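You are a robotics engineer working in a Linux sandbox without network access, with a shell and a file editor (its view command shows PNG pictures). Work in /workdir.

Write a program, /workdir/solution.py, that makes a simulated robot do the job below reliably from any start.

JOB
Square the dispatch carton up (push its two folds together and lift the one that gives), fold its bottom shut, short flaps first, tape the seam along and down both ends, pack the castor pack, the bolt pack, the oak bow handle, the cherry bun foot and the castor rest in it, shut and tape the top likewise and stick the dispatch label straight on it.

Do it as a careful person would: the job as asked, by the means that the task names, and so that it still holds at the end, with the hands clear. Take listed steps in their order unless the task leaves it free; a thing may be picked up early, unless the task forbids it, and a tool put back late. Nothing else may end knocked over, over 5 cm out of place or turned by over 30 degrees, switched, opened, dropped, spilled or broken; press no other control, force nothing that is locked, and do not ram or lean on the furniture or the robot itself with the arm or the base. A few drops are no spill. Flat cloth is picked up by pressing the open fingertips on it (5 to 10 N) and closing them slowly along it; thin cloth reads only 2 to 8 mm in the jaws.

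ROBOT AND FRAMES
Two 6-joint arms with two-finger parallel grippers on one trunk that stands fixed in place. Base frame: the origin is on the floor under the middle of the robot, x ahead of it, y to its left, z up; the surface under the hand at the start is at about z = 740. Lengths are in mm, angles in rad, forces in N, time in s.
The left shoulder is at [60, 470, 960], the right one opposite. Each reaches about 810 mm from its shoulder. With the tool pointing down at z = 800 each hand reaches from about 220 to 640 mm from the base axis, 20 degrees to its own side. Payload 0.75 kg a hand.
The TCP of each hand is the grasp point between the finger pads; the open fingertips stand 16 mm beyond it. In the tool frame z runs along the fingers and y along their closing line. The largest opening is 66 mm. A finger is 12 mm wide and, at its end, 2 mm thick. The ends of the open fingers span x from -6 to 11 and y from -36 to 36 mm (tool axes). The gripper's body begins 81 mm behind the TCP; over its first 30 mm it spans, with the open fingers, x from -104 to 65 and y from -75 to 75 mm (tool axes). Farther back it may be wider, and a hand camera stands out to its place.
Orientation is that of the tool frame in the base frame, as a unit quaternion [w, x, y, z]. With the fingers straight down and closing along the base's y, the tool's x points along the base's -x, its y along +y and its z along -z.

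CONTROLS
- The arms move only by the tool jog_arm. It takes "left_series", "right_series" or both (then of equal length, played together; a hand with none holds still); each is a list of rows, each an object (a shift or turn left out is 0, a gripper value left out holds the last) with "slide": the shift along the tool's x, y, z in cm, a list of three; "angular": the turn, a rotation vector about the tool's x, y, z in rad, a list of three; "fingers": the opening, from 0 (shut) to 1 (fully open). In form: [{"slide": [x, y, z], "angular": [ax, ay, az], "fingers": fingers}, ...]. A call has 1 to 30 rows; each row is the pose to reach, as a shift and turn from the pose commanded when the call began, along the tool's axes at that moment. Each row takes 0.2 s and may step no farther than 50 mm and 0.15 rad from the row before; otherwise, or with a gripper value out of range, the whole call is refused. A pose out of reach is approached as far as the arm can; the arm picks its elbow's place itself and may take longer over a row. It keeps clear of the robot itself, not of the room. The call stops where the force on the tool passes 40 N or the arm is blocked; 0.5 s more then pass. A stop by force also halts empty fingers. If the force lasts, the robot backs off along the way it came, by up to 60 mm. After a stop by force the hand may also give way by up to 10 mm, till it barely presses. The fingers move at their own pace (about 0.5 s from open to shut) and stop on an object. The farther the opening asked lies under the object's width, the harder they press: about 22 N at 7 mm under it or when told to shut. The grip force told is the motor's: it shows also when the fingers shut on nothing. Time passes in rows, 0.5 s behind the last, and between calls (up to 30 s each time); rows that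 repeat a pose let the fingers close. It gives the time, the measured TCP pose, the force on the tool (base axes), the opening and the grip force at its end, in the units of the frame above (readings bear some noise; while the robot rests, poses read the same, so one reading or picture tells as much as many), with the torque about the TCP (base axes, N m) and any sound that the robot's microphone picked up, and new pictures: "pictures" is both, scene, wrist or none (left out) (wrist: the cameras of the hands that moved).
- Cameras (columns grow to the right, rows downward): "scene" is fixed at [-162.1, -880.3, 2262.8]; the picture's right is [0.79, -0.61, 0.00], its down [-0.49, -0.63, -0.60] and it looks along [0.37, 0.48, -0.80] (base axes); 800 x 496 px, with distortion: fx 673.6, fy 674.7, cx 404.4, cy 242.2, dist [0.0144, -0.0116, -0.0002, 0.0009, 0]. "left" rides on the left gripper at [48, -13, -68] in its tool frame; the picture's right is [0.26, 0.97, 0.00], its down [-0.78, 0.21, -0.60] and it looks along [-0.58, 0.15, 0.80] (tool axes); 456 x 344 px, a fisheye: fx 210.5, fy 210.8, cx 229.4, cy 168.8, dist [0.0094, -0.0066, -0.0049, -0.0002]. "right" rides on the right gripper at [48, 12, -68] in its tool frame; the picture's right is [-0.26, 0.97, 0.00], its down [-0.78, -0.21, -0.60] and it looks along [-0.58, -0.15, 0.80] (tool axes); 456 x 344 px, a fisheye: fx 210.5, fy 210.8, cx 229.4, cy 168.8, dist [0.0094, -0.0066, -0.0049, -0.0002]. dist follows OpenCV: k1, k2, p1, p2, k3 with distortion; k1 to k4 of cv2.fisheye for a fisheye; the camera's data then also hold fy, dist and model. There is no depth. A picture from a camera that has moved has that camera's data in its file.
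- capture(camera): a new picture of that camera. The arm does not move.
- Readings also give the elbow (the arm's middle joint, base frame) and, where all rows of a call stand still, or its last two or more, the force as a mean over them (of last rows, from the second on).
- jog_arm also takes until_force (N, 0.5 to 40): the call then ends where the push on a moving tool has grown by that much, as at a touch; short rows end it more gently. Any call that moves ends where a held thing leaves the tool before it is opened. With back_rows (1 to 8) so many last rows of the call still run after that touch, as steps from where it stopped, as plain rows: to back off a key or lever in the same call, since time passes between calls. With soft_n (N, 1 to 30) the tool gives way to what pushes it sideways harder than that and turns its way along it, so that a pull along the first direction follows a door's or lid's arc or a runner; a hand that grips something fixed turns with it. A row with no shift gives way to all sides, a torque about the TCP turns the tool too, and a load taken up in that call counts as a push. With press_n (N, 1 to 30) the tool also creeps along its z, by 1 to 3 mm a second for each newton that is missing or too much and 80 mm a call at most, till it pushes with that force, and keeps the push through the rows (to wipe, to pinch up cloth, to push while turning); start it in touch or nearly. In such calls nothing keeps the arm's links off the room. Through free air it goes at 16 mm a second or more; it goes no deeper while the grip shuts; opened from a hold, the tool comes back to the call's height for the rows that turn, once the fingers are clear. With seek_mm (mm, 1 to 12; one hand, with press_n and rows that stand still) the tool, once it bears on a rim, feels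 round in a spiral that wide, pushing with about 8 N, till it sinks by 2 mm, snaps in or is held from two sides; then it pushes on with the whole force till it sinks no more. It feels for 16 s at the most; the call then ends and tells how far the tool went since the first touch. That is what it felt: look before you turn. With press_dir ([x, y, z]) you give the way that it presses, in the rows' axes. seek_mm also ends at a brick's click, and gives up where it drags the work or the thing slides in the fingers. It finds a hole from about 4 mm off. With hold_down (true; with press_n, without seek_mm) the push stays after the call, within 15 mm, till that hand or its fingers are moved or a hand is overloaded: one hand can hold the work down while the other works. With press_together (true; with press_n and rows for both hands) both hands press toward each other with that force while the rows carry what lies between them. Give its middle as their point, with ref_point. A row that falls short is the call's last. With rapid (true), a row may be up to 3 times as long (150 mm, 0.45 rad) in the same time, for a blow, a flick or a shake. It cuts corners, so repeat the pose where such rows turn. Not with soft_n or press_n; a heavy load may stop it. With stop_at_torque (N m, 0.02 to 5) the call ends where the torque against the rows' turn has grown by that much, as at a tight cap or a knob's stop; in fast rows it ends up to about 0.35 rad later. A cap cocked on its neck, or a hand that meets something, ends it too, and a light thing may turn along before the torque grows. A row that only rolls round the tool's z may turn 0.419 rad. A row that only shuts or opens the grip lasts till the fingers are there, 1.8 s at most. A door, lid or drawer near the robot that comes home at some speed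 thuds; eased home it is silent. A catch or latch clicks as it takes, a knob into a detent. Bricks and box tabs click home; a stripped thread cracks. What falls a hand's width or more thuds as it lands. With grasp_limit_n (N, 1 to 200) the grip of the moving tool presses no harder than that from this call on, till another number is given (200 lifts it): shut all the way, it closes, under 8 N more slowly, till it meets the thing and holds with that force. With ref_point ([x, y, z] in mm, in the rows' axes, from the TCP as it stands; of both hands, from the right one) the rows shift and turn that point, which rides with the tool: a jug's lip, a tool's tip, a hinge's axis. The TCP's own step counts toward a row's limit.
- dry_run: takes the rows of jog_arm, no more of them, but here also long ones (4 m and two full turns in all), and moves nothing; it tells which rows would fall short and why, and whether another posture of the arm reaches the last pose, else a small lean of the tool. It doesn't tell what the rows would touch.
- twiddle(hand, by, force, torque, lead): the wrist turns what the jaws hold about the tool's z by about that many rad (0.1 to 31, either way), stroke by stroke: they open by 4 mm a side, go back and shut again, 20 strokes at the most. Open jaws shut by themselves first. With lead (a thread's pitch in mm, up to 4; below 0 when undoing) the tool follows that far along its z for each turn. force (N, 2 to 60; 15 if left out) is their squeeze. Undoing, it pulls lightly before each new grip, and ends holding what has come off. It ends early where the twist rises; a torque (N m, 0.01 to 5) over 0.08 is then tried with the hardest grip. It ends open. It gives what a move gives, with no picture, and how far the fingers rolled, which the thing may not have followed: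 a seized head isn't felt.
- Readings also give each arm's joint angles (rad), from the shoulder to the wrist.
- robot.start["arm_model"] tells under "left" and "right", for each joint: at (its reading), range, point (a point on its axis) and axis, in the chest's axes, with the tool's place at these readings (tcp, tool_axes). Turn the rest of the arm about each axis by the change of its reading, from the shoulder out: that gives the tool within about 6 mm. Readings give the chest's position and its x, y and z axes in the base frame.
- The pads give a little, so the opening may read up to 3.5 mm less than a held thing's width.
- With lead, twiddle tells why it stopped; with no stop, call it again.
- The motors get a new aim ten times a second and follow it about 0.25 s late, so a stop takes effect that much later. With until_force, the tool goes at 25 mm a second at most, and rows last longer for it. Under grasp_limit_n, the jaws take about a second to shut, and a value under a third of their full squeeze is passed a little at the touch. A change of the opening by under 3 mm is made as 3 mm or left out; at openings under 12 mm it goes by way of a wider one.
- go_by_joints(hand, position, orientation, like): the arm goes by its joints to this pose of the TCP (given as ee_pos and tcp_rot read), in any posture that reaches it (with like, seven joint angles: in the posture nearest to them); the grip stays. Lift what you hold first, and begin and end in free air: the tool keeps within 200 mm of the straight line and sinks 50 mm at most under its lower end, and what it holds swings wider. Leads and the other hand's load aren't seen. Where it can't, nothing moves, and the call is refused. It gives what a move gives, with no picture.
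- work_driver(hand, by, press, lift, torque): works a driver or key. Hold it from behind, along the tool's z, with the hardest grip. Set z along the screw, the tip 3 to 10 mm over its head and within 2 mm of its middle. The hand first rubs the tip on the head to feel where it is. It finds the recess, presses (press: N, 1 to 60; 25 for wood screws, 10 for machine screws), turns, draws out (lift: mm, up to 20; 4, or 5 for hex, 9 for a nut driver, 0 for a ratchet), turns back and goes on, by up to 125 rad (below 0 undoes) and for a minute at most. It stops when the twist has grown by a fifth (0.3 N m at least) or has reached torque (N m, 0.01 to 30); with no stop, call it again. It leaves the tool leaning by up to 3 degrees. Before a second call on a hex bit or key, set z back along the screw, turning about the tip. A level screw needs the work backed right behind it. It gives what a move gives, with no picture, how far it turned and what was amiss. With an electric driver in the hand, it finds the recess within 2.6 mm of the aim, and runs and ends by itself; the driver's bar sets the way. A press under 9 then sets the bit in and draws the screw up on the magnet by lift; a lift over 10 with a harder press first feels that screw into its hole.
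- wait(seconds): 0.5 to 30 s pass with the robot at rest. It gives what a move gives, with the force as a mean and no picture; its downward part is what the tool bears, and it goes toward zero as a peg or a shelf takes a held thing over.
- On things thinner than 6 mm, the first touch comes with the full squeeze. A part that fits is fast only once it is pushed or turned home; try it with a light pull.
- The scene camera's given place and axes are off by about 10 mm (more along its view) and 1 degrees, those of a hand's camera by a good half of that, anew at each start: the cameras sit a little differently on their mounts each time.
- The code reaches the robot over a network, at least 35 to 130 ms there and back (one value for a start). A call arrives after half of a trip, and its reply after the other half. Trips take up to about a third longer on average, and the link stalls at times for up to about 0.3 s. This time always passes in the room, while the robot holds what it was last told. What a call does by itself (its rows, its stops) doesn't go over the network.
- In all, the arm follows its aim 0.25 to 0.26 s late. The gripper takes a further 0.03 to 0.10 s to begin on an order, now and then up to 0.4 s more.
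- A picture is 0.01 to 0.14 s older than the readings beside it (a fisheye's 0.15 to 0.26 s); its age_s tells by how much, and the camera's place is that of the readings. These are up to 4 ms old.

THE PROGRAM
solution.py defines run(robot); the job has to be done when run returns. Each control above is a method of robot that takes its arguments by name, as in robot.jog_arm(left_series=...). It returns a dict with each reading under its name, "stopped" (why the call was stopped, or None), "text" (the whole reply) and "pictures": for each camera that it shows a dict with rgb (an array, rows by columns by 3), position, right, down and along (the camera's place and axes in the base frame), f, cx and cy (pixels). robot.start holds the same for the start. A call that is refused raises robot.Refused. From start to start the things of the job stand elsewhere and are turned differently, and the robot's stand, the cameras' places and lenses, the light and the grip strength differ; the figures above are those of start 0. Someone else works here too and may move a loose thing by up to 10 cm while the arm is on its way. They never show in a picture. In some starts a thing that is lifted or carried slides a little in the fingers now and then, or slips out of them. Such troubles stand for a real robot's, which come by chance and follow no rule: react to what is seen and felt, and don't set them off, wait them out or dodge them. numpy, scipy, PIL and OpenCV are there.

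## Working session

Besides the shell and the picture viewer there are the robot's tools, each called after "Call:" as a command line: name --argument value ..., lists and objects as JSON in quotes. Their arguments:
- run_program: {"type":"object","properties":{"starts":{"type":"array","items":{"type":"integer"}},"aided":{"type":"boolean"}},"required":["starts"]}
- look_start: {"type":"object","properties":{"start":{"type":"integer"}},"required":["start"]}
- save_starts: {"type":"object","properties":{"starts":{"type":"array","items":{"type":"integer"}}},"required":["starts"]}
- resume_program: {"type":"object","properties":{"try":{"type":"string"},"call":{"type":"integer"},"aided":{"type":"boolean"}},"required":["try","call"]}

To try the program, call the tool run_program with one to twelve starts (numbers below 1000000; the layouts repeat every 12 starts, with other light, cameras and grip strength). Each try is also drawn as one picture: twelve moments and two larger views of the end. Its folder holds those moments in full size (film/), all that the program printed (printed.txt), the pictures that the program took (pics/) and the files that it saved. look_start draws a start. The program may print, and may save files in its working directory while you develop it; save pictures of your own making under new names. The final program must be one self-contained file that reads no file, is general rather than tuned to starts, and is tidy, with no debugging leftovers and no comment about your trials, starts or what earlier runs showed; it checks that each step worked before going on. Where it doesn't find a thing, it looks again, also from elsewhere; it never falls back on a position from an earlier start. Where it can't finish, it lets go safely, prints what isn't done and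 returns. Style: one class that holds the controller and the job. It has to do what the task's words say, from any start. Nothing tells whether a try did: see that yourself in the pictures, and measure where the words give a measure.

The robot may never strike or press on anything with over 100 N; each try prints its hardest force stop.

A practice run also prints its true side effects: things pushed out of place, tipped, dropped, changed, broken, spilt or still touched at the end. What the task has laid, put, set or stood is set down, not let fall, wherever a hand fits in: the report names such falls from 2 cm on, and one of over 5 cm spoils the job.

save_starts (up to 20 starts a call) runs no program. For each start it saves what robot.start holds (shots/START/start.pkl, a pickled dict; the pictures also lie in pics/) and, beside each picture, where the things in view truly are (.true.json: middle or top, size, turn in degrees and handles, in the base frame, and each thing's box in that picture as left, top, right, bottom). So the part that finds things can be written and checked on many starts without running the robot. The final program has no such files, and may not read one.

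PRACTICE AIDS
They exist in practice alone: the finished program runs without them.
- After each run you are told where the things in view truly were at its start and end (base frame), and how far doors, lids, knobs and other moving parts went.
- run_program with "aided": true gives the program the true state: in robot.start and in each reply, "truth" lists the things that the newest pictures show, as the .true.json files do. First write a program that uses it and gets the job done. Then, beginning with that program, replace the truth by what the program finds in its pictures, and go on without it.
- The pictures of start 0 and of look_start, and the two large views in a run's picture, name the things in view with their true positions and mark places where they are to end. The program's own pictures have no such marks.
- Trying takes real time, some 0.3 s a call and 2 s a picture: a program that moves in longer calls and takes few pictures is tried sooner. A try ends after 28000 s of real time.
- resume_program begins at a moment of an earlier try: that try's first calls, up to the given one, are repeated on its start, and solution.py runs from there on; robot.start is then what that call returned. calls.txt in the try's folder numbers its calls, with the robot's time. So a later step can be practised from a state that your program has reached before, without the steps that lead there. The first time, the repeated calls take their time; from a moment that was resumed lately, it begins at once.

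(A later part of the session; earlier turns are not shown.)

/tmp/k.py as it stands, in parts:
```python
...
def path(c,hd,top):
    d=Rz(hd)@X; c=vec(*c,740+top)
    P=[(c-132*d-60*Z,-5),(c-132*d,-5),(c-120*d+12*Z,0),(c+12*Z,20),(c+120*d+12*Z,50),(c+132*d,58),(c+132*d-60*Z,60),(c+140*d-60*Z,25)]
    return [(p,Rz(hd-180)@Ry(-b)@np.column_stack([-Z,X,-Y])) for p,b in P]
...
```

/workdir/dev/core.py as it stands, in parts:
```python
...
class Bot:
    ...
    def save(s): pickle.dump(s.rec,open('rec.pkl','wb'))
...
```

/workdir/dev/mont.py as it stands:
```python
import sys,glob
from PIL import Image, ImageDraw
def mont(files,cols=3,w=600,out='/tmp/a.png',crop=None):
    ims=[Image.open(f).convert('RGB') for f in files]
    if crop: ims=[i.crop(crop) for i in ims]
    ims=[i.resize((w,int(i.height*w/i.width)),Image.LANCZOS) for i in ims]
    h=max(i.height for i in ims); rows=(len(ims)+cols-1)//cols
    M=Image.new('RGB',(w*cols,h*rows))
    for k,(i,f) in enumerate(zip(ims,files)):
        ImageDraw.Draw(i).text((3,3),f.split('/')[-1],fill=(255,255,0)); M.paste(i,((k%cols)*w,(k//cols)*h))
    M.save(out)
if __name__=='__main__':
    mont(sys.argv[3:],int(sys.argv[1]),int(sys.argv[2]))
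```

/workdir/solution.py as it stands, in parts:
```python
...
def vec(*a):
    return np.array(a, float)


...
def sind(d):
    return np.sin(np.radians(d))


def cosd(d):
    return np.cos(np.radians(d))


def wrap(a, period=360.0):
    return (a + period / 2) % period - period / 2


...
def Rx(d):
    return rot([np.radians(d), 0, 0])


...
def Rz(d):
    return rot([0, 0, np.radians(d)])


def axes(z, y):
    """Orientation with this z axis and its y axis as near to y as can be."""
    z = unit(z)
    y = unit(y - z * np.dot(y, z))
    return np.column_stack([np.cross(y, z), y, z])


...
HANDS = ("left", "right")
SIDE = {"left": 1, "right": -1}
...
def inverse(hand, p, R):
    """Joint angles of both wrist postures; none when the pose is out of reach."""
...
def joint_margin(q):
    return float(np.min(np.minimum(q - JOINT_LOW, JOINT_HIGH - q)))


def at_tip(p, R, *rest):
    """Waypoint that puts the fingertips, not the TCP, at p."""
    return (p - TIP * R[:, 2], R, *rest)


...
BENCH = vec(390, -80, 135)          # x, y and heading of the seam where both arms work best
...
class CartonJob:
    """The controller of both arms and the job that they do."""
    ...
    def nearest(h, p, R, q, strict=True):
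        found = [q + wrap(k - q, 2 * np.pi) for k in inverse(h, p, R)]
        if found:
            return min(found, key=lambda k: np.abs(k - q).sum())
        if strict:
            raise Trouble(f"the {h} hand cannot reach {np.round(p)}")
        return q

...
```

```bash
cd /workdir; cat dev/p2.py; cat dev/p3.py; cat dev/e.py; cat dev/zdev.py; cat dev/mock.py; cat dev/mk.sh
```

```text
    def seat(self, view, mount=None):
        """The camera in its tool's frame."""
        cam = dict(view, p=view["seat"][0], R=view["seat"][1])
        return nudged(cam, self.mount[view["hand"]] if mount is None else mount)

    def camera(self, view, offset=None, mount=None):
        """The camera in the base frame."""
        h = view["hand"]
        p, R = forward(h, view["q"] + (self.offset[h] if offset is None else offset))[:2]
        cam = self.seat(view, mount)
        return dict(cam, p=p + R @ cam["p"], R=R @ cam["R"])

    def clear_part(self, view):
        """The part of a picture that is inside the lens circle and not behind the fingers."""
        v, u = np.indices(view["rgb"].shape[:2])
        lit = np.hypot(u - view["cx"], v - view["cy"]) < 1.04 * view["f"]
        return (lit & ~fill(self.seat(view), finger_solids(view["opening"]), 3)).astype(float)

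    # ------------------------------------------------------------ calibration

    def find_fingers(self, views):
        """Camera place in the tool, from the open fingers, which stay dark in all pictures."""
        image = -gaussian_filter(np.max([v["rgb"][..., 0] for v in views], 0).astype(float), 0.6)
        cam, (P, T, N), mask = self.seat(views[0], np.zeros(6)), finger_edges(), np.ones_like(image)
        shifts = grid(*[np.arange(-16, 16.1, 2)] * 3)
        best = shifts[contrast(cam, image, mask, P[::3] - shifts[:, None], T[::3], N[::3], 3).argmax()]
        return resect(nudged(cam, np.r_[best, 0, 0, 0]), image, mask, (P, T, N), (6, 4, 2),
                      vec(5, 5, 5, 10, 10, 10))

    def find_flat(self, view):
        """Rough x, y and turn of the flat carton anywhere on the table."""
        cam, image, mask = self.camera(view), tan_image(view["rgb"]), self.clear_part(view)
        image = gaussian_filter(np.clip(image, 0, 110), 3)
        spots = grid(np.arange(250, 650, 12), np.arange(-200, 280, 12), [TABLE])
        best = []
        for turn in range(-48, 49, 6):
            P, T, N = placed([a[::3] for a in flat_edges()], 0, Rz(turn))
            score = contrast(cam, image, mask, P + spots[:, None], T, N, 6)
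            best.append((score.max(), *spots[score.argmax()][:2], turn))
        return vec(*max(best)[1:])

    def sight_flat(self, view, flat):
        """The camera's pose as the flat carton shows it, in the carton's frame."""
        cam, image, mask = self.camera(view), tan_image(view["rgb"]), self.clear_part(view)
        C = Rz(flat[2])
        cam.update(p=C.T @ (cam["p"] - vec(*flat[:2], TABLE)), R=C.T @ cam["R"])
        P, T, N = (a[::2] for a in flat_edges())
        turns = grid(*[np.arange(-175, 176, 35)] * 3)
        turned = np.einsum("kji,nj->kni", Rotation.from_rotvec(turns / 1000).as_matrix(), P - cam["p"])
        score = contrast(cam, gaussian_filter(np.clip(image, 0, 110), 2), mask, turned + cam["p"], T, N, 5)
        return max((resect(nudged(cam, np.r_[0, 0, 0, turns[k]]), image, mask, flat_edges(),
                           (12, 8, 4, 3), vec(15, 15, 15, 50, 50, 50)) for k in np.argsort(-score)[:3]),
                   key=lambda sight: sight[2])

    def adjust(self, fingers, sights, flat):
        """Joint zeros, camera mounts and the carton's place that suit all sightings best."""
        def whiten(information, spread):
            covariance = np.linalg.inv(information + 1e-6 * np.eye(6)) + np.diag(spread ** 2)
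            return np.linalg.inv(np.linalg.cholesky(covariance))

        def gap(cam, seen, p=0, C=np.eye(3)):
            return np.r_[C.T @ (cam["p"] - p) - seen["p"], rotvec(C.T @ cam["R"] @ seen["R"].T) * 1000]

        tips = {h: whiten(fingers[h][1], vec(0.7, 0.7, 0.7, 4, 4, 4)) for h in HANDS}
        weights = [whiten(sight[1], vec(2, 2, 2, 5, 5, 5)) for sight in sights]
        spread = np.tile(np.r_[np.radians([1.5, 1.2, 1.2, 3, 3, 3]) * 1000, 5, 5, 5, 10, 10, 10], 2)

        def errors(x):
            own = dict(zip(HANDS, x[:24].reshape(2, 2, 6)))
            out = [x[:24] / spread, (x[24:] - flat) / 500]
            out += [tips[h] @ gap(self.seat(fingers[h][0], own[h][1]), fingers[h][0]) for h in HANDS]
            for (seen, _, _), weight in zip(sights, weights):
                zeros, mount = own[seen["hand"]]
                out.append(weight @ gap(self.camera(seen, zeros / 1000, mount), seen,
                                        vec(*x[24:26], TABLE), Rz(x[26])))
            return np.concatenate(out)

        start = np.concatenate([np.r_[self.offset[h] * 1000, self.mount[h]] for h in HANDS] + [flat])
        fit = least_squares(errors, start, loss="soft_l1", f_scale=2, max_nfev=8, diff_step=None)
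        for h, (zeros, mount) in zip(HANDS, fit.x[:24].reshape(2, 2, 6)):
            self.offset[h], self.mount[h] = zeros / 1000, mount
        return fit.x[24:], np.abs(fit.fun[39:]).reshape(-1, 6).max(1)

    def calibrate_from(self, views):
        fingers = {h: self.find_fingers([v for v in views if v["hand"] == h]) for h in HANDS}
        flat, _ = self.adjust(fingers, [], np.zeros(3))
        flat, sights, misfit = self.find_flat(views[0]), [], [np.inf]
        for view in views:
            sight = self.sight_flat(view, flat)
            if sight[2] > 0.6:
                sights.append(sight)
                flat, misfit = self.adjust(fingers, sights, flat)
        if any(sum(s[0]["hand"] == h for s in sights) < 3 for h in HANDS) or np.median(misfit) > 3:
            return None
        return flat

    def calibrate(self):
        """Look at the flat carton from several sides: that gives its place and the arms' errors."""
        for h in HANDS:
            try:
                self.jump(h, self.pose(h)[0] + 30 * Z, DOWN)
            except self.robot.Refused:
                pass
        target = vec(440, -40, TABLE)
        for higher in (0, 40, -20):
            views = []
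            for eye, head in (((320, 170, 1130), 0), ((300, 170, 1010), -70), ((430, 290, 960), 10),
                              ((460, 280, 1000), 85), ((290, 240, 1150), 105)):
                self.swing({h: (*self.view_pose(h, target, vec(*eye) * vec(1, SIDE[h], 1) + higher * Z,
                                                head * SIDE[h]), FULL_OPEN) for h in HANDS}, hold=1)
                views += [self.look(h) for h in HANDS]
                if len(views) == 2:
                    flat = self.find_flat(views[0])
                    target = vec(*flat[:2], TABLE) - 85 * Rz(flat[2]) @ Y
            flat = self.calibrate_from(views)
            if flat is not None:
                return flat
        raise Trouble("the flat carton was not found")

    # ------------------------------------------------------------ handling the carton

    def both(self, *ways, **options):
        """Move through waypoints that are each given for the same hands."""
        return self.move({h: [w[h] for w in ways] for h in ways[0]}, **options)

    def on_ends(self, centre, B, spot, spin, tilt, force=0, out=0, up=0, opening=50):
        """Both hands at a spot (across, up) of the end walls of a carton with axes B."""
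        a, b, c = B.T
        under = c * cosd(spin)
        ways = {}
        for h in HANDS:
            inward = -SIDE[h] * a
            R = axes(inward, np.cross(inward, under)) @ Ry(tilt * cosd(spin) ** 0)
            tip = centre - inward * (LENGTH / 2 + out) + spot[0] * b + spot[1] * c + up * Z
            ways[h] = at_tip(tip, R, opening, force * inward)
        return ways

    def stand_up(self, centre, head):
        """Take the lying tube by its end walls and stand it on its top flaps."""
        def hands(k, rise, **how):
            p = centre + k * (vec(*BENCH[:2], TABLE + REACH) - centre) + rise * Z
            B = Rz(head + k * wrap(BENCH[2] - head)) @ Rx(90 + 90 * k)
            return self.on_ends(p, B, (45, 0), 0, 25 * max(0, 2 * k - 1), **how)

        self.swing({h: w[:3] for h, w in hands(0, 0, out=45, up=70).items()})
        self.both(hands(0, 0, out=25))
        self.both(hands(0, 0), hands(0, 0, force=7), step=10)
        self.show('squeeze', 'lr')
        self.both(hands(0, 40, force=7), *[hands(k, 75 - 55 * k * k, force=7) for k in np.linspace(0, 1, 9)], step=25)
        self.show('turned', 'lr')
        self.both(hands(1, -1, force=7), step=8)
        self.show('down', 'lr')
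        self.both(hands(1, -1), hands(1, 0, out=20), hands(1, 0, out=40, up=30), step=15)

    # ------------------------------------------------------------ flaps

    def finger(self, point, head, lean, opening=0, push=(0, 0, 0), roll=0):
        """Fingertips at a point of the standing carton's frame (along, across, up)."""
        S = Rz(self.box[2])
        return at_tip(vec(*self.box[:2], TABLE) + S @ vec(*point), S @ leaning(head, lean, roll),
                      opening, S @ vec(*push))

    def fold_short_flaps(self, rim):
        def at(angle, out=0, up=0):
            along = LENGTH / 2 - BOARD - 55 * sind(angle) + 4 * cosd(angle) + out
            high = rim - 4 + 55 * cosd(angle) + 4 * sind(angle) + up
            lean = np.interp(angle, [0, 90, 135], [60, 40, 27])
            return {h: self.finger((SIDE[h] * along, 0, high), 90 + 90 * SIDE[h], lean) for h in HANDS}

        self.both(at(0, 25, 0))
        self.both(*[at(a) for a in range(0, 91, 15)], step=15)
        self.show('90', 'lr')
        self.both(*[at(a) for a in range(100, 131, 10)], step=15)
        self.call("wait", seconds=8)
        self.show('130', 'lr')
        self.both(at(110), at(90, 0, 10), at(90, 90, 100), step=25)

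    def fold_long_flaps(self, rim):
        def at(angle, out=0, up=0):
            across = WIDTH / 2 - BOARD - 50 * sind(angle) + 4 * cosd(angle) + out
            high = rim + 50 * cosd(angle) + 4 * sind(angle) + up
            lean = np.interp(angle, [0, 90], [60, 45])
            return {h: self.finger((0, -SIDE[h] * across, high), 90 * SIDE[h], lean) for h in HANDS}

        self.swing({h: w[:3] for h, w in at(0, 60, 60).items()})
        self.both(at(0, 20))
        self.both(*[at(a) for a in range(0, 91, 15)], at(90, 0, -6), step=15)
        self.show('long', 'lr')
        self.call("wait", seconds=20)
        self.both(at(70), at(45), at(30, 30, 30), step=20)

    def init_job(self): pass
def cal(s):
    if s.n==0:
        if s.mock: c=s.truth['carton'] if 'carton' in s.truth else dict(centre=[440,40],yaw=-90); s.flat=vec(*c['centre'][:2],c['yaw']+90)
        else: s.flat=s.calibrate()
        s.show('cal'); s.P(s.flat,*[np.degrees(x) for x in s.offset.values()])
def exp(s):
    cal(s)
    (gun2 if abs(s.flat[2])<5 else square)(s)
def G(s,tag,pic=True):
    h='right'
    if pic: s.call('capture',camera='scene')
    g=s.truth['red tape gun']; p,R=s.pose(h); c=R.T@(vec(*g['centre'])-p); k=R.T@(vec(*g['handles'][0])-p)
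    d=c-k; u=unit(d*vec(1,0,1)); tw=np.degrees(np.arctan2(d[1],norm(d[[0,2]])))-10.8
    s.show(tag,'r'); s.P('   gun tilt',g['tilt'],'handle in tool',k,'gam %.1f twist %.1f'%(np.degrees(np.arctan2(-u[0],u[2])),tw),'T',s.now['right_torque'],[(n,t['centre'],t.get('size')) for n,t in s.T().items() if 'tape' in n and 'gun' not in n])
    if s.mock: u=vec(-sind(55),0,cosd(55)); k=-56*u
    return k*vec(1,0,1)+236*u-33*Y, np.column_stack([u,Y,np.cross(u,Y)])
def gun(s):
    h='right'; P=38
    R=leaning(0,90-P); g=vec(346,-370,769)+15*R[:,2]
    s.swing({'left':(vec(400,250,900),DOWN),h:(g+130*Z,R,50)}); s.move({h:[(g+40*Z-20*X,R),(g,R)]},step=20); s.look(h); G(s,'at')
    s.grip({h:0},4); G(s,'shut',0)
    s.load[h]=(5.5,R.T@(vec(466,-350,765)-g))
    s.move({h:[(g+30*Z,R)]},step=8); G(s,'30',0)
    s.move({h:[(g+200*Z,R)]},step=15); r,A=G(s,'200',0)
    def K(t,z,b,f=(0,0)):
        H=Rz(-35); M=H@Ry(-b)@np.column_stack([-Z,X,-Y]); R=M@A.T
        return (vec(480,-220,z)-t*(H@X)-R@r,R,0,H@vec(-f[0],0,-f[1]))
    L=lambda z,f=0:at_tip(vec(470,-30,z),leaning(-85,35),66,(0,0,-f))
    s.move({h:[(vec(380,-330,1080),R)]},step=15)
    s.swing({h:K(0,880,0)[:3]}); r,A=G(s,'up',0); s.P(np.degrees(s.plan[h]))
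    s.swing({'left':L(850)[:3]})
    s.move({'left':[L(770),L(752,8)],h:[K(0,790,-10),K(0,775,-10)]},step=15); G(s,'near'); s.look('left')
    s.move({h:[K(0,762,-10,(0,6))]},step=5); G(s,'press',0); s.look('left')
    for x in (30,70,110):
        s.move({h:[K(x,762,-10,(2,6))]},step=10); G(s,x,0)
    s.look('left'); s.call('capture',camera='scene')
    s.move({h:[K(115,790,-10)]},step=10); G(s,'lift',0); s.look('left')
    s.move({h:[K(120,765,-10),K(120,768,-30)]},step=12); G(s,'-30',0); s.look('left')
def gun2(s):
    h='right'; g=vec(411,-371,767); R=DOWN
    r,A=G(s,'again')
    def K(x,z,b,f=(0,0),y=-135):
        M=Ry(-b)@np.column_stack([-Z,X,-Y]); R=M@A.T
        return (vec(x,y,z)-R@r,R,0,vec(-f[0],0,-f[1]))
    s.move({h:[K(500,790,30),K(500,775,30)]},step=20)
    s.move({h:[K(500,762,30,(0,15))]},step=5); G(s,'press',0); s.look('left')
    for x in (480,430):
        s.move({h:[K(x,762,30,(2,15))]},step=10); G(s,x,0)
    s.move({h:[K(420,790,30)]},step=10); G(s,'lift',0); s.look('left')
    s.move({'left':[(s.goal['left'][0]+100*Z,s.goal['left'][1])]})
    s.swing({'left':s.view_pose('left',vec(760,40,880),vec(560,110,930),-20,0)}); s.look('left')
    s.swing({'left':s.view_pose('left',vec(460,-135,750),vec(430,60,900),-80,20)}); s.look('left')
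def square(s):
    c=s.truth['carton']; p=vec(*c['centre'])+85*Z+(vec(*s.flat[:2],0)-vec(491,16,0))
    s.move({'right':[(s.goal['right'][0]+vec(0,-80,30),s.goal['right'][1])]})
    s.stand_up(p+Rz(c['yaw']+90)@vec(0,10,0),c['yaw']+180); s.call('capture',camera='scene'); s.show('stood'); s.P(s.truebox())
    s.box=s.truebox(); s.fold_short_flaps(187); s.call('capture',camera='scene'); s.show('short'); s.P(s.truebox())
    s.box=s.truebox(); s.fold_long_flaps(187); s.call('capture',camera='scene'); s.show('long'); s.P(s.truebox())

import pickle, os, sys, traceback, time
np.set_printoptions(precision=1, suppress=True, linewidth=200)
class Dev(CartonJob):
    mock=property(lambda s:type(s.robot).__name__=='Mock')
    def T(s): return {k:t for k,t in s.truth.items() if t['t']==s.now['t']}
    def ang(s):
        T=s.T(); return next((T[k]['now'] if k!='back wall' else 180-T[k]['now'] for k in('left wall','right wall','back wall') if k in T),-1)
    def __init__(s,robot):
        s.n=0; s.f=open('log.txt','w'); s.rec=[]; s.quiet=False; s.vn=0; s.robot=robot; s.now=dict(robot.start); s.truth={}
        if s.now['t']>0:
            sn=[pickle.load(open(f,'rb')) for f in open('/workdir/dev/resume.txt').read().split()[-6:][::-1]]
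            d=lambda x:abs(x[0]['t']-s.now['t'])+sum(norm(vec(*x[0][h+'_ee_pos'])-s.now[h+'_ee_pos']) for h in HANDS)
            sn=min(sn,key=d); s.__dict__.update(sn[1]); s.P('resumed',s.n,round(d(sn),1))
        else: super().__init__(robot)
        s.upd(robot.start)
    def upd(s,r):
        for t in r.get('truth') or []: s.truth[t['name'].replace('dispatch ','').replace('carton ','')]=dict(t,t=s.now['t'])
    def truebox(s):
        if s.mock: return BENCH.copy()
        T=s.T(); c=vec(*T['carton']['centre'][:2]); a=Rz(T['carton']['yaw'])@X; hd=BENCH[2]+wrap(heading(a)-BENCH[2],180); n=(Rz(hd)@Y)[:2]
        w=[vec(*T[k]['centre'][:2]) for k in('left wall','right wall','back wall') if k in T]
        n=n*np.sign((w[0]-c)@n); m=c+83.25*n
        if 'back wall' in T: m=(c+T['back wall']['centre'][:2])/2
        return vec(*(m+s.gauge),hd)
    gauge=vec(0,0)
    def snap(s):
        if s.mock: return
        d={k:v for k,v in s.__dict__.items() if k not in('robot','f','rec','now')}
        os.makedirs('snaps',exist_ok=True); pickle.dump(({k:v for k,v in s.now.items() if k!='pictures'},d),open('snaps/%d.pkl'%s.n,'wb'))
    def P(s,*a): print(*a,file=s.f,flush=True)
    def call(s,name,**a):
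        r=super().call(name,**a); s.n+=1; s.upd(r); s.rec.append({k:v for k,v in r.items() if k!='pictures'})
        extra=[l for l in r['text'].split('\n') if l and not l.startswith(('left_','right_','t:','chest')) and 'joints allow' not in l and 'stops so far' not in l]
        if extra and name!='capture': s.P('  >>',s.n,' | '.join(extra)[:150])
        return r
    def as_view(s,h,pic):
        v=super().as_view(h,pic); v['truth']={k:t for k,t in s.truth.items() if t['t']==s.now['t']}; v['n']=s.n
        os.makedirs('views',exist_ok=True); pickle.dump((v,s.offset,s.mount),open('views/%03d_%s.pkl'%(s.n,h[0]),'wb'))
        return v
    def tr(s):
        T={k:t for k,t in s.truth.items() if t['t']==s.now['t']}; o=''
        if 'carton' in T: c=T['carton']; o+=f"C{c['centre']} y{c['yaw']} t{c['tilt']} "
        o+='a=%.1f '%s.ang()
        for k,t in sorted(T.items()):
            if 'now' in t and 'wall' not in k and abs(t['now'])>2: o+=''.join(w[0]+(w[1] if w in('back','bottom') else '') for w in k.split()[:2])+f"={t['now']:.0f} "
        if 'red tape gun' in T and getattr(s,'showgun',0): c=T['red tape gun']; o+=f"G{c['centre']} y{c['yaw']} t{c['tilt']} "
        return o.replace('.0','')
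    def show(s,tag='',hs=()):
        o=f'[{s.n}] {tag} t={s.now["t"]:.1f} '+s.tr()
        for h in hs:
            h={'l':'left','r':'right'}[h[0]]
            p,R=s.pose(h); c,C=s.goal[h][:2]
            o+=f'\n    {h[0]} p={p} e={p-c} re={np.degrees(rotvec(R@C.T))} F={s.force(h)} g={s.width(h)}'
        s.P(o); s.snap()
    def play(s,*a,**k):
        ok=super().play(*a,**k)
        if ok: s.rec[-1]['cmd']=dict(s.sent)
        return ok
def run(robot):
    s=Dev(robot); t=time.time()
    try: exp(s)
    except Exception: s.P(traceback.format_exc()[-900:])
    s.P('real %.0f s, sim %.0f s'%(time.time()-t,s.now['t'])); pickle.dump(s.rec,open('rec.pkl','wb'))
"""mock.py START | mock.py RUNDIR CALL : kinematics only"""
import sys,os,pickle,json,glob,numpy as np
sys.path.insert(0,'/workdir'); import solution as S
from scipy.spatial.transform import Rotation as Rot
class Refused(Exception): pass
class Mock:
    mock=True; Refused=Refused
    def __init__(s,a):
        k=a[0] if len(a)==1 else str(int(a[0].rstrip('/').split('start')[-1].split('_')[0])%12)
        s.start=pickle.load(open(f'/workdir/shots/{k}/start.pkl','rb')); s.pics=s.start['pictures']
        s.start['truth']=list({t['name']:t for f in glob.glob(f'/workdir/shots/{k}/pics/*.true.json') for t in json.load(open(f))['things']}.values())
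        s.cmd={}; s.seat={}
        for h in S.HANDS:
            p,R=s.pose(h); c=s.pics[h]; s.seat[h]=(R.T@(c['position']-p),R.T@np.array([c['right'],c['down'],c['along']]).T)
        if len(a)>1: f=f'{a[0]}/snaps/{a[1]}.pkl'; open('/workdir/dev/resume.txt','a').write(f+'\n'); sn=pickle.load(open(f,'rb')); s.start={**sn[0],'pictures':{}}
        s.now=dict(s.start); s.cmd={h:s.pose(h) for h in S.HANDS}
        if len(a)>1: s.cmd=dict(sn[1]['sent'])
    def pose(s,h):
        w,x,y,z=s.start[h+'_tcp_rot']; return np.array(s.start[h+'_ee_pos']),Rot.from_quat([x,y,z,w]).as_matrix()
    def put(s,h,p,R,q=None):
        q=S.CartonJob.nearest(h,p,R,np.delete(np.array(s.now[h+'_joint angles']),2) if q is None else q,False)
        x,y,z,w=Rot.from_matrix(R).as_quat(); s.now.update({h+'_ee_pos':list(p),h+'_tcp_rot':[w,x,y,z],h+'_joint angles':list(np.insert(q,2,0))})
    def out(s,dt,**k): s.now['t']+=dt; return {**s.now,'stopped':None,'text':'','pictures':{},**k}
    def jog_arm(s,**a):
        for h in S.HANDS:
            rows=a.get(h+'_series')
            if not rows: continue
            assert len(rows)<=30; n=len(rows); p0,R0=last=s.cmd[h]
            for r in rows:
                p,R=p0+R0@np.array(r['slide'])*10,R0@S.rot(r['angular'])
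                assert S.norm(p-last[0])<=50 and S.norm(S.rotvec(R@last[1].T))<=.15; last=p,R; s.put(h,p,R); s.now[h+'_grip_width']=r['fingers']*66
            s.cmd[h]=last
        return s.out(.2*n+.6)
    def go_by_joints(s,hand,position,orientation,like):
        w,x,y,z=orientation; s.cmd[hand]=np.array(position),Rot.from_quat([x,y,z,w]).as_matrix(); s.put(hand,*s.cmd[hand],np.delete(np.array(like),2)); return s.out(2)
    def wait(s,seconds): return s.out(seconds)
    def capture(s,camera):
        c=dict(s.pics[camera])
        if camera in s.cmd:
            p,R=s.cmd[camera]; c['position']=p+R@s.seat[camera][0]; c['right'],c['down'],c['along']=(R@s.seat[camera][1]).T
        return {'stopped':None,'text':'','pictures':{camera:c}}
a=[os.path.abspath(sys.argv[1]),sys.argv[2]] if len(sys.argv)>2 else sys.argv[1:]
m=Mock(a); os.makedirs('/tmp/mock',exist_ok=True); os.chdir('/tmp/mock'); S.run(m)
t=open('log.txt').read(); print(t[t.index('Traceback'):] if 'Traceback' in t else t.split('\n')[-2])
#!/bin/bash
cd /workdir/dev; cat p?.py ${1:-e.py} zdev.py > ../solution.py; python3 -m py_compile ../solution.py && echo ok
```

```bash
cd /workdir; cat runs/027_start10/log.txt | tail -30; python3 dev/mont.py 2 700 runs/027_start10/pics/052_left.png runs/027_start10/pics/057_left.png runs/027_start10/pics/061_left.png runs/027_start10/pics/063_left.png && ls -la /tmp/a.png
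```

```text
resumed 38 2.1
[39] again t=46.3 a=2 
    r p=[ 433.7 -138.   967.8] e=[-0.7  0.8 -2.4] re=[-0.2  0.   0.1] F=[ 3.1  1.7 -4.8] g=21.8
   gun tilt 88 handle in tool [ 40.3  -1.1 -30.3] gam 52.1 twist -0.4 T [0.06, 0.02, -0.05] []
[41] press t=50.3 a=2 
    r p=[ 433.1 -135.8  938.2] e=[-2.7  0.1 -1. ] re=[-0.7 -0.8  0.9] F=[-0.6 -0.1 10. ] g=22.0
   gun tilt 89 handle in tool [ 41.9   0.1 -29.2] gam 52.8 twist 0.8 T [0.05, -0.57, 0.0] []
[43] 480 t=51.4 a=2 
    r p=[ 412.9 -136.5  933.8] e=[-2.9 -0.6 -5.4] re=[-1.1 -0.8  1.1] F=[2.5 1.2 4.7] g=22.8
   gun tilt 89 handle in tool [ 41.6  -3.2 -29.6] gam 52.1 twist 4.3 T [0.09, -0.67, 0.03] []
[44] 430 t=53.0 a=2 
    r p=[ 361.7 -138.   933.8] e=[-4.1 -2.1 -5.4] re=[-1.1 -0.5  1.3] F=[3.5 1.  3.6] g=22.8
   gun tilt 90 handle in tool [ 41.3  -3.2 -29.9] gam 51.6 twist 4.5 T [0.11, -0.56, 0.03] []
[45] lift t=54.2 a=2 
    r p=[ 356.  -137.   965.5] e=[ 0.2 -1.1 -1.7] re=[-0.3  0.  -0.2] F=[ 0.3  0.  -6. ] g=21.8
   gun tilt 91 handle in tool [ 41.7  -0.3 -30.4] gam 51.1 twist 0.4 T [0.02, 0.21, -0.05] []
real 20 s, sim 61 s
-rw-r--r-- 1 agent agent 1300379 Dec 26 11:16 /tmp/a.png
```

View /tmp/a.png

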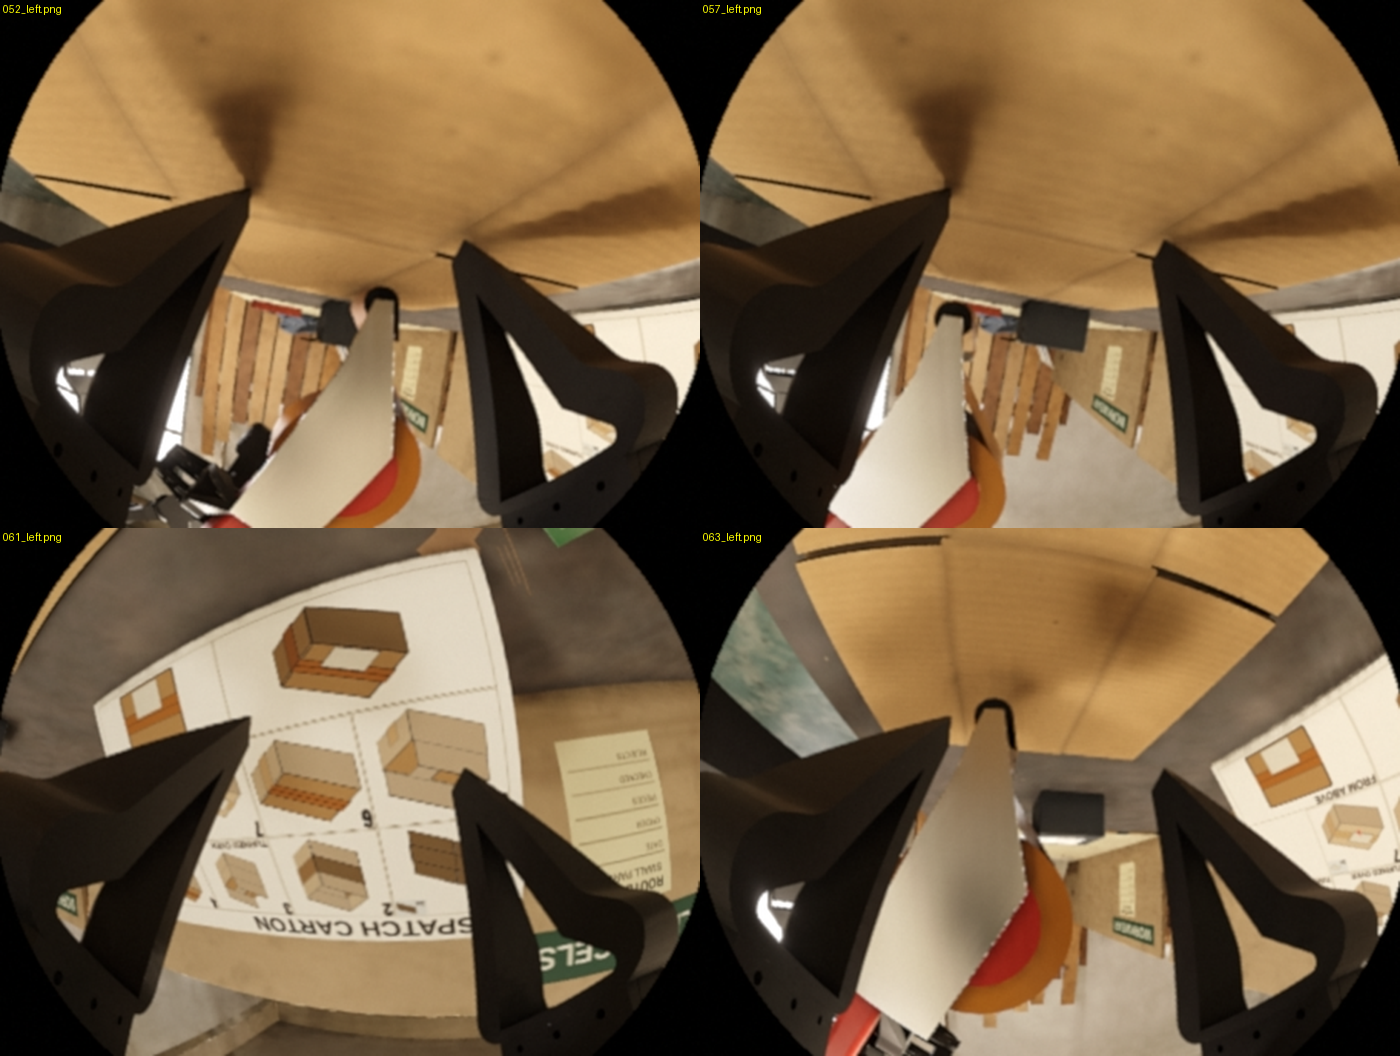

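```bash
cd /workdir; ls runs/025_start10/pics runs/023_start10/pics runs/021_start10/pics runs/013_start1/pics | grep png | tr '\n' ' '; python3 - <<'E'
from PIL import Image
fs=[('runs/027_start10/pics/057_left.png',(110,180,240,344)),('runs/027_start10/pics/063_left.png',(110,90,280,344)),('runs/027_start10/pics/052_left.png',(170,170,300,344))]
ims=[Image.open(f).crop(b).rotate(180) for f,b in fs]
ims=[i.resize((int(i.width*700/i.height),700),Image.BICUBIC) for i in ims]
o=Image.new('RGB',(sum(i.width for i in ims),700)); x=0
for i in ims: o.paste(i,(x,0)); x+=i.width
o.save('/tmp/a.png')
E
```

```text
000_left.png 000_right.png 000_scene.png 004_left.png 005_right.png 008_left.png 009_right.png 011_left.png 012_right.png 015_left.png 016_right.png 018_left.png 019_right.png 022_left.png 023_right.png 021_right.png 025_right.png 026_scene.png 021_right.png 028_scene.png 030_scene.png 032_scene.png 036_scene.png 037_left.png 039_left.png 044_left.png 045_scene.png 047_left.png 049_left.png ls: cannot access 'runs/023_start10/pics': No such file or directory
```

View /tmp/a.png

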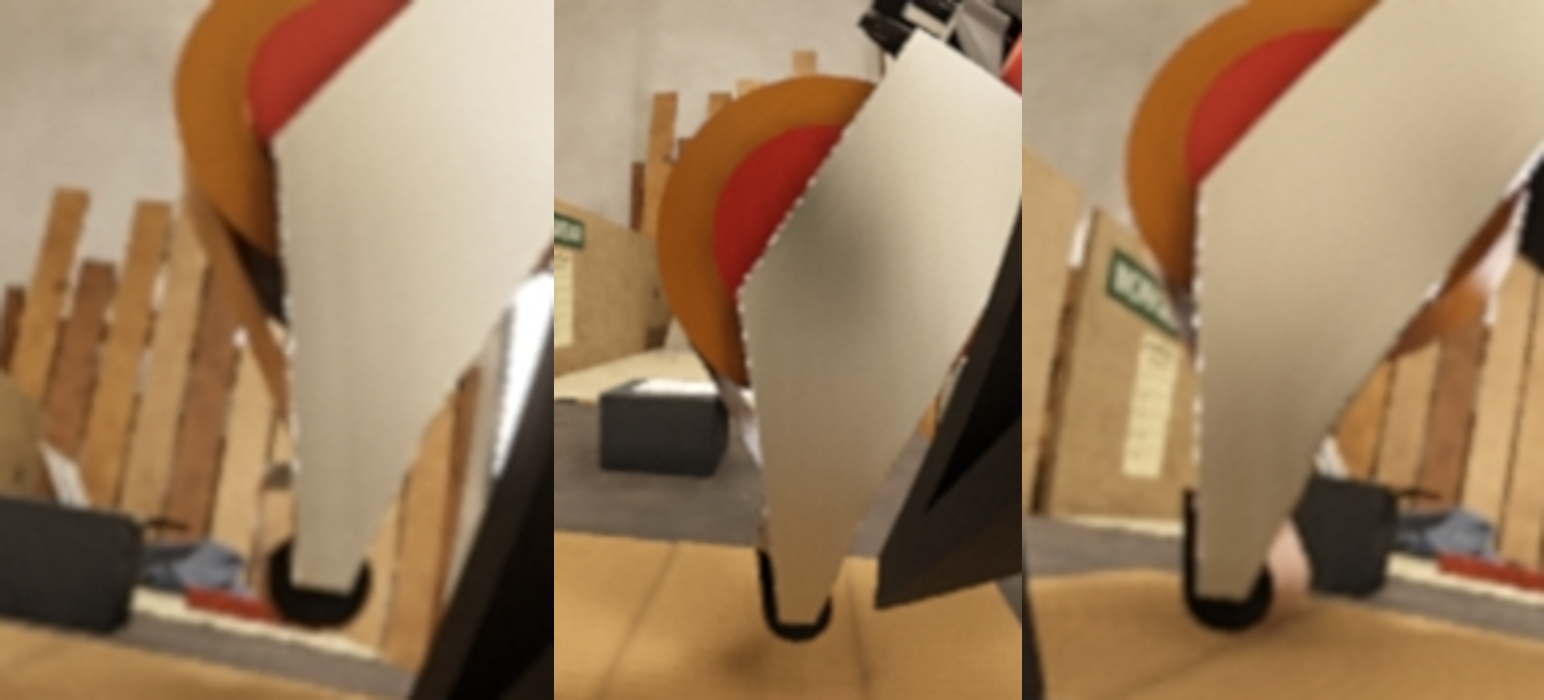

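```bash
cd /workdir
grep -n "def square" -A60 runs/022_start3/solution.py | sed -n 1,40p; grep -n "def square" -A40 runs/024_start3/solution.py | sed -n 1,30p; cat runs/024_start3/log.txt | cut -c1-170 | head -30
```

```text
636:def square(s):
637-    o=vec(*s.flat[:2],TABLE); C=Rz(s.flat[2])
638-    def W(y,z,l,g=0,f=(0,0),x=0,b=0): return at_tip(o+C@vec(x,y,z),C@Ry(-b)@Rx(l)@DOWN,g,C@vec(0,*f))
639-    def rel(h): return C.T@(s.tip(h)-o)
640-    x0=-25
641-    def T(y,z,l,f=(0,0)):  # trailing tip of the open right hand
642-        return W(y+33*cosd(l),z+33*sind(l),l,66,f,x0)
643-    def A(y,z,f=(0,0),l=-30): return W(y,z,l,0,f,x0)
644-    def B(y,z,l,f=(0,0)): return W(y,z,l,0,f,x0)
645-    s.swing({'left':A(140,120)[:3],'right':B(-303,120,20)[:3]})
646-    s.move({'left':[A(133,20)],'right':[B(-301,20,20)]})
647-    s.move({'left':[A(128,4),A(128,0,(0,-4))],'right':[B(-300,4,20),B(-300,0,20,(0,-4))]},step=8); s.show('table','lr')
648-    zl=rel('left')[2]; yl=rel('left')[1]; yr=yl-413; zr=rel('right')[2]+8; F=20
649-    s.move({'left':[A(yl,zl,(0,-.7*F))],'right':[B(-300,zr,20)]},step=10); s.P(rel('left'),rel('right'))
650-    s.move({'left':[A(yl,zl,(-.8*F,-.7*F))],'right':[B(yr,zr,20),B(yr,zr,20,(F,0)),B(yr+2,25,16,(F,1)),B(yr+5,45,2,(F,1))]},step=8); s.show('lift','lr'); s.P(rel('left'),rel('right'))
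651-    o=o+C@vec(0,rel('left')[1]-123,0); yl=123
652-    def arc1(a,f,l): return B(-125-170*cosd(a),7+170*sind(a),l,(f,0))
653-    s.move({'left':[A(yl,zl,(-6,-8))],'right':[arc1(25,10,15),arc1(40,5,25),arc1(55,3,30)]},step=15); s.show('55','r'); s.P(rel('left'),rel('right'))
654-    s.move({'left':[A(yl,zl,(-2,-4))],'right':[arc1(40,2,25),arc1(20,0,15),B(-305,70,12),B(-305,100,12)]},step=20); s.show('rest')
655-    def arc(a,f,dy=0,up=0,back=0):
656-        l=np.interp(a,[110,160],[12,0]); d=66*sind(l)
657-        y=-120-170*cosd(a)-3.5*min(1/max(np.tan(np.radians(a/2)),.1),1)+dy+d*np.tan(np.radians(l))-back-(d*np.tan(np.radians(a-90)) if 90<a<160 else 0)
658-        z=7+170*sind(a)+up-d
659-        return T(y,z,l,(f*cosd(a),-f*sind(a)) if a<90 else (0,-f))
660-    s.move({'right':[arc(12,0,0,60,15),arc(12,0,0,0,15),arc(12,0)]},step=20); s.show('V','r')
661-    s.move({'left':[A(yl,zl,(-5,-6))],'right':[arc(13,5),arc(20,5)]},step=15); s.show('20','r')
662-    ang=[30,40,50,60,70,80,90]; sh=lambda a:-160*np.interp(a,[20,80],[0,1])
663-    s.move({'left':[A(yl+sh(a),zl+2,(-2,0),np.interp(a,[40,80],[-30,-42])) for a in ang[:3]],'right':[arc(a,2,sh(a)) for a in ang[:3]]},step=15); s.show('50','lr')
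664-    s.move({'left':[A(yl+sh(a),zl+2,(-2,0),np.interp(a,[40,80],[-30,-42])) for a in ang[3:]],'right':[arc(a,2,sh(a)) for a in ang[3:]]},step=15); s.show('90','lr')
665-    s.call('capture',camera='scene')
666-    s.move({'right':[arc(90,6,-160)]},step=15)
667-    s.move({'left':[A(20,zl+20,l=-42),A(100,100,l=-42),A(300,200)]}); s.show('left away','r'); a=90
668-    for top in (130,150,172):
669-        s.move({'right':[arc(k,5,-160) for k in np.linspace(a,top,6)]},step=20); s.show(top,'r')
670-        a=top*.5+8
671-        s.move({'right':[arc(k,2,-160) for k in np.linspace(top,a,6)]},step=25); s.show('back')
672-        if top>140:
673-            s.move({'right':[arc(a,0,-160,0,25),arc(a,0,-160,30,25)]},step=15); s.call('capture',camera='scene'); s.show('free'); a=s.ang() if not s.mock else 80
674-            s.move({'right':[arc(a,0,-160,30,10),arc(a,0,-160,0,10),arc(a,5,-160)]},step=15)
675-    s.move({'right':[arc(a,0,-160,0,25),arc(a,0,-160,40,25)]},step=15); s.call('wait',seconds=30); s.show('end')
651:def square(s):
652-    o=vec(*s.flat[:2],TABLE); C=Rz(s.flat[2])
653-    def W(y,z,l,g=0,f=(0,0),x=0,b=0): return at_tip(o+C@vec(x,y,z),C@Ry(-b)@Rx(l)@DOWN,g,C@vec(0,*f))
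654-    def rel(h): return C.T@(s.tip(h)-o)
655-    x0=-25
656-    def T(y,z,l,f=(0,0)):  # trailing tip of the open right hand
657-        return W(y+33*cosd(l),z+33*sind(l),l,66,f,x0)
658-    def A(y,z,f=(0,0),l=-30): return W(y,z,l,0,f,x0)
659-    def B(y,z,l,f=(0,0)): return W(y,z,l,0,f,x0)
660-    zl=-2.2; o=o+C@vec(0,128.8-123,0); yl=123
661-    def arc(a,f,dy=0,up=0,back=0):
662-        l=np.interp(a,[110,160],[12,0]); d=66*sind(l)
663-        y=-120-170*cosd(a)-3.5*min(1/max(np.tan(np.radians(a/2)),.1),1)+dy+d*np.tan(np.radians(l))-back-(d*np.tan(np.radians(a-90)) if 90<a<160 else 0)
664-        z=7+170*sind(a)+up-d
665-        return T(y,z,l,f if isinstance(f,tuple) else (0,-f))
666-    s.move({'left':[A(yl,zl,(-6,-6))],'right':[arc(13,(8,0)),arc(20,(8,0)),arc(40,(7,0)),arc(55,(6,-1))]},step=15); s.show('55','r')
667-    ang=[65,75,85,90]; sh=lambda a:-160*np.interp(a,[55,90],[0,1])
668-    s.move({'left':[A(yl+sh(a),zl+2,(-4,0),np.interp(a,[55,80],[-30,-42])) for a in ang],'right':[arc(a,(4,-3),sh(a)) for a in ang]},step=15); s.show('90','lr')
669-    s.call('capture',camera='scene')
670-    s.move({'right':[arc(90,(2,-8),-160)]},step=15)
671-    s.move({'left':[A(20,zl+20,l=-42),A(100,100,l=-42),A(300,200)]}); s.show('left away','r'); a=90
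672-    for top in (130,150,172):
673-        s.move({'right':[arc(k,5,-160) for k in np.linspace(a,top,6)]},step=20); s.show(top,'r')
674-        a=top*.5+8
675-        s.move({'right':[arc(k,2,-160) for k in np.linspace(top,a,6)]},step=25); s.show('back')
676-        if top>140:
677-            s.move({'right':[arc(a,0,-160,0,25),arc(a,0,-160,30,25)]},step=15); s.call('capture',camera='scene'); s.show('free'); a=s.ang() if not s.mock else 80
678-            s.move({'right':[arc(a,0,-160,30,10),arc(a,0,-160,0,10),arc(a,5,-160)]},step=15)
679-    s.move({'right':[arc(a,0,-160,0,25),arc(a,0,-160,40,25)]},step=15); s.call('wait',seconds=30); s.show('end')
680-
resumed 25 0.4
[26] 55 t=36.9 C[493, 20, 742] y-113 t0 a=57.3 
    r p=[ 403.9 -145.1  899.2] e=[2.8 1.2 4.2] re=[ 0.2 -0.6 -0.1] F=[-3.2 -6.2  2.5] g=66.0
[27] 90 t=39.9 C[434, -126, 742] y-115 t0 a=91.9 
    l p=[462.6   8.5 751. ] e=[ 2.4  3.1 -0.7] re=[ 0.1 -0.2  0.3] F=[-2.8  7.5 -0.7] g=0.0
    r p=[ 378.2 -202.5  925.7] e=[-0.3  2.1 -0.1] re=[0.2 0.  0.2] F=[ 0.7 -1.3  2.6] g=66.0
[30] left away t=43.9 C[433, -127, 742] y-115 t0 a=91.6 
    r p=[ 377.2 -203.3  925.3] e=[-1.2  1.3 -0.4] re=[0.4 0.  0.1] F=[0.7 0.  6. ] g=66.0
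[31] 130 t=46.6 C[429, -129, 742] y-115 t0 a=131.9 
    r p=[ 417.6 -109.2  885.6] e=[ 1.4 -1.6 -3.4] re=[ 0.1  0.  -0.2] F=[-1.  -2.4  2.1] g=66.0
[32] back t=49.4 C[431, -131, 742] y-113 t0 a=78.4 
[33] 150 t=53.2 C[453, -95, 742] y-114 t0 a=135.1 
    r p=[442.9 -66.9 880.1] e=[11.7  2.  33.5] re=[ 3.1 -2.5 -0.8] F=[ -7.4 -10.2  26.5] g=65.1
[34] back t=55.9 C[426, -129, 742] y-112 t0 a=88.4 
[36] free t=57.3 C[426, -129, 742] y-112 t0 a=79.5 
  >> 38 stopped in row 16 (right hand): the force on the tool passed its limit at 47 N (the readings are from after the stop); the commanded pose is now the m
[38] 172 t=62.3 C[461, -73, 742] y-112 t0 a=135 
    r p=[454.1 -48.3 880.3] e=[0. 0. 0.] re=[0. 0. 0.] F=[4.8 4.9 3.3] g=66.0
  >> 39 stopped in row 5 (right hand): the force on the tool passed its limit at 47 N (the readings are from after the stop); the commanded pose is now the me
[39] back t=63.8 C[467, -66, 742] y-112 t0 a=135 
[41] free t=67.5 C[429, -134, 742] y-109 t0 a=89.7 
[44] end t=101.0 C[429, -134, 742] y-109 t0 a=85.3 
real 83 s, sim 101 s
```

```bash
cd /workdir; cat > /tmp/scan.py <<'E'
import sys; sys.path.insert(0,'/workdir')
from solution import *
def pathm(h,ways):
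    out=[]
    for k in (0,1):
        qs=inverse(h,*ways[0][:2])
        if not qs: return [(-9,None)]*2
        q=qs[k]; m=9; q0=q
        for w in ways:
            try: q=CartonJob.nearest(h,w[0],w[1],q)
            except Trouble: m=-9; break
            m=min(m,joint_margin(q))
        out.append((round(np.degrees(m)),np.degrees(q0[3:]).round().tolist(),np.degrees(q[3:]).round().tolist()))
    return out
def ends(h,centre,B,spot,spin,tilt,out=0,up=0):
    a,b,c=B.T; inward=-SIDE[h]*a
    z=inward*cosd(tilt)+c*sind(tilt)
    R=axes(z,np.cross(inward,c*cosd(spin)))
    return at_tip(centre-inward*(120+out)+spot[0]*b+spot[1]*c+up*Z,R)
if __name__=='__main__':
  for c,head in (((427,-129),65),((370,-150),65),((500,-80),65),((380,-90),110),((500,-150),110),((440,-120),90)):
    centre=vec(*c,825)
    for h in HANDS:
        for spin in (0,180):
            ways=[]
            for k in np.linspace(0,1,12):
                p=centre+k*(vec(*BENCH[:2],876)-centre)+60*np.sin(k*np.pi)*Z
                ways.append(ends(h,p,Rz(head+k*wrap(135-head))@Rx(90+90*k),(45,0),spin,25*max(0,2*k-1)))
            print(c,head,h,spin,pathm(h,ways))
E
python3 /tmp/scan.py
```

```text
(427, -129) 65 left 0 [(-37, [92.0, 85.0, 160.0], [212.0, 35.0, 161.0]), (-7, [-88.0, -85.0, -20.0], [32.0, -35.0, -19.0])]
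(427, -129) 65 left 180 [(-37, [92.0, 85.0, -20.0], [212.0, 35.0, -19.0]), (-7, [-88.0, -85.0, 160.0], [32.0, -35.0, 161.0])]
(427, -129) 65 right 0 [(-516, [124.0, 89.0, 91.0], [65.0, 103.0, 239.0]), (-516, [-56.0, -89.0, -89.0], [-115.0, -103.0, 59.0])]
(427, -129) 65 right 180 [(-516, [124.0, 89.0, -89.0], [65.0, 103.0, 59.0]), (-516, [-56.0, -89.0, 91.0], [-115.0, -103.0, 239.0])]
(370, -150) 65 left 0 [(-37, [95.0, 82.0, 147.0], [212.0, 35.0, 161.0]), (5, [-85.0, -82.0, -33.0], [32.0, -35.0, -19.0])]
(370, -150) 65 left 180 [(-37, [95.0, 82.0, -33.0], [212.0, 35.0, -19.0]), (5, [-85.0, -82.0, 147.0], [32.0, -35.0, 161.0])]
(370, -150) 65 right 0 [(-516, [120.0, 96.0, 80.0], [64.0, 102.0, 238.0]), (-516, [-60.0, -96.0, -100.0], [-116.0, -102.0, 58.0])]
(370, -150) 65 right 180 [(-516, [120.0, 96.0, -100.0], [64.0, 102.0, 58.0]), (-516, [-60.0, -96.0, 80.0], [-116.0, -102.0, 238.0])]
(500, -80) 65 left 0 [(-9, None), (-9, None)]
(500, -80) 65 left 180 [(-9, None), (-9, None)]
(500, -80) 65 right 0 [(-516, [130.0, 80.0, 102.0], [65.0, 104.0, 242.0]), (-516, [-50.0, -80.0, -78.0], [-115.0, -104.0, 62.0])]
(500, -80) 65 right 180 [(-516, [130.0, 80.0, -78.0], [65.0, 104.0, 62.0]), (-516, [-50.0, -80.0, 102.0], [-115.0, -104.0, 242.0])]
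(380, -90) 110 left 0 [(-37, [159.0, 74.0, 96.0], [212.0, 35.0, 161.0]), (31, [-21.0, -74.0, -84.0], [32.0, -35.0, -19.0])]
(380, -90) 110 left 180 [(-37, [159.0, 74.0, -84.0], [212.0, 35.0, -19.0]), (14, [-21.0, -74.0, 96.0], [32.0, -35.0, 161.0])]
(380, -90) 110 right 0 [(-516, [81.0, 97.0, 125.0], [66.0, 108.0, 245.0]), (-516, [-99.0, -97.0, -55.0], [-114.0, -108.0, 65.0])]
(380, -90) 110 right 180 [(-516, [81.0, 97.0, -55.0], [66.0, 108.0, 65.0]), (-516, [-99.0, -97.0, 125.0], [-114.0, -108.0, 245.0])]
(500, -150) 110 left 0 [(-37, [148.0, 58.0, 109.0], [212.0, 35.0, 161.0]), (21, [-32.0, -58.0, -71.0], [32.0, -35.0, -19.0])]
(500, -150) 110 left 180 [(-37, [148.0, 58.0, -71.0], [212.0, 35.0, -19.0]), (14, [-32.0, -58.0, 109.0], [32.0, -35.0, 161.0])]
(500, -150) 110 right 0 [(-516, [80.0, 107.0, 147.0], [71.0, 109.0, 240.0]), (-516, [-100.0, -107.0, -33.0], [-109.0, -109.0, 60.0])]
(500, -150) 110 right 180 [(-516, [80.0, 107.0, -33.0], [71.0, 109.0, 60.0]), (-516, [-100.0, -107.0, 147.0], [-109.0, -109.0, 240.0])]
(440, -120) 90 left 0 [(-37, [118.0, 70.0, 124.0], [212.0, 35.0, 161.0]), (19, [-62.0, -70.0, -56.0], [32.0, -35.0, -19.0])]
(440, -120) 90 left 180 [(-37, [118.0, 70.0, -56.0], [212.0, 35.0, -19.0]), (14, [-62.0, -70.0, 124.0], [32.0, -35.0, 161.0])]
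(440, -120) 90 right 0 [(-516, [92.0, 89.0, 116.0], [65.0, 106.0, 243.0]), (-516, [-88.0, -89.0, -64.0], [-115.0, -106.0, 63.0])]
(440, -120) 90 right 180 [(-516, [92.0, 89.0, -64.0], [65.0, 106.0, 63.0]), (-516, [-88.0, -89.0, 116.0], [-115.0, -106.0, 243.0])]
```

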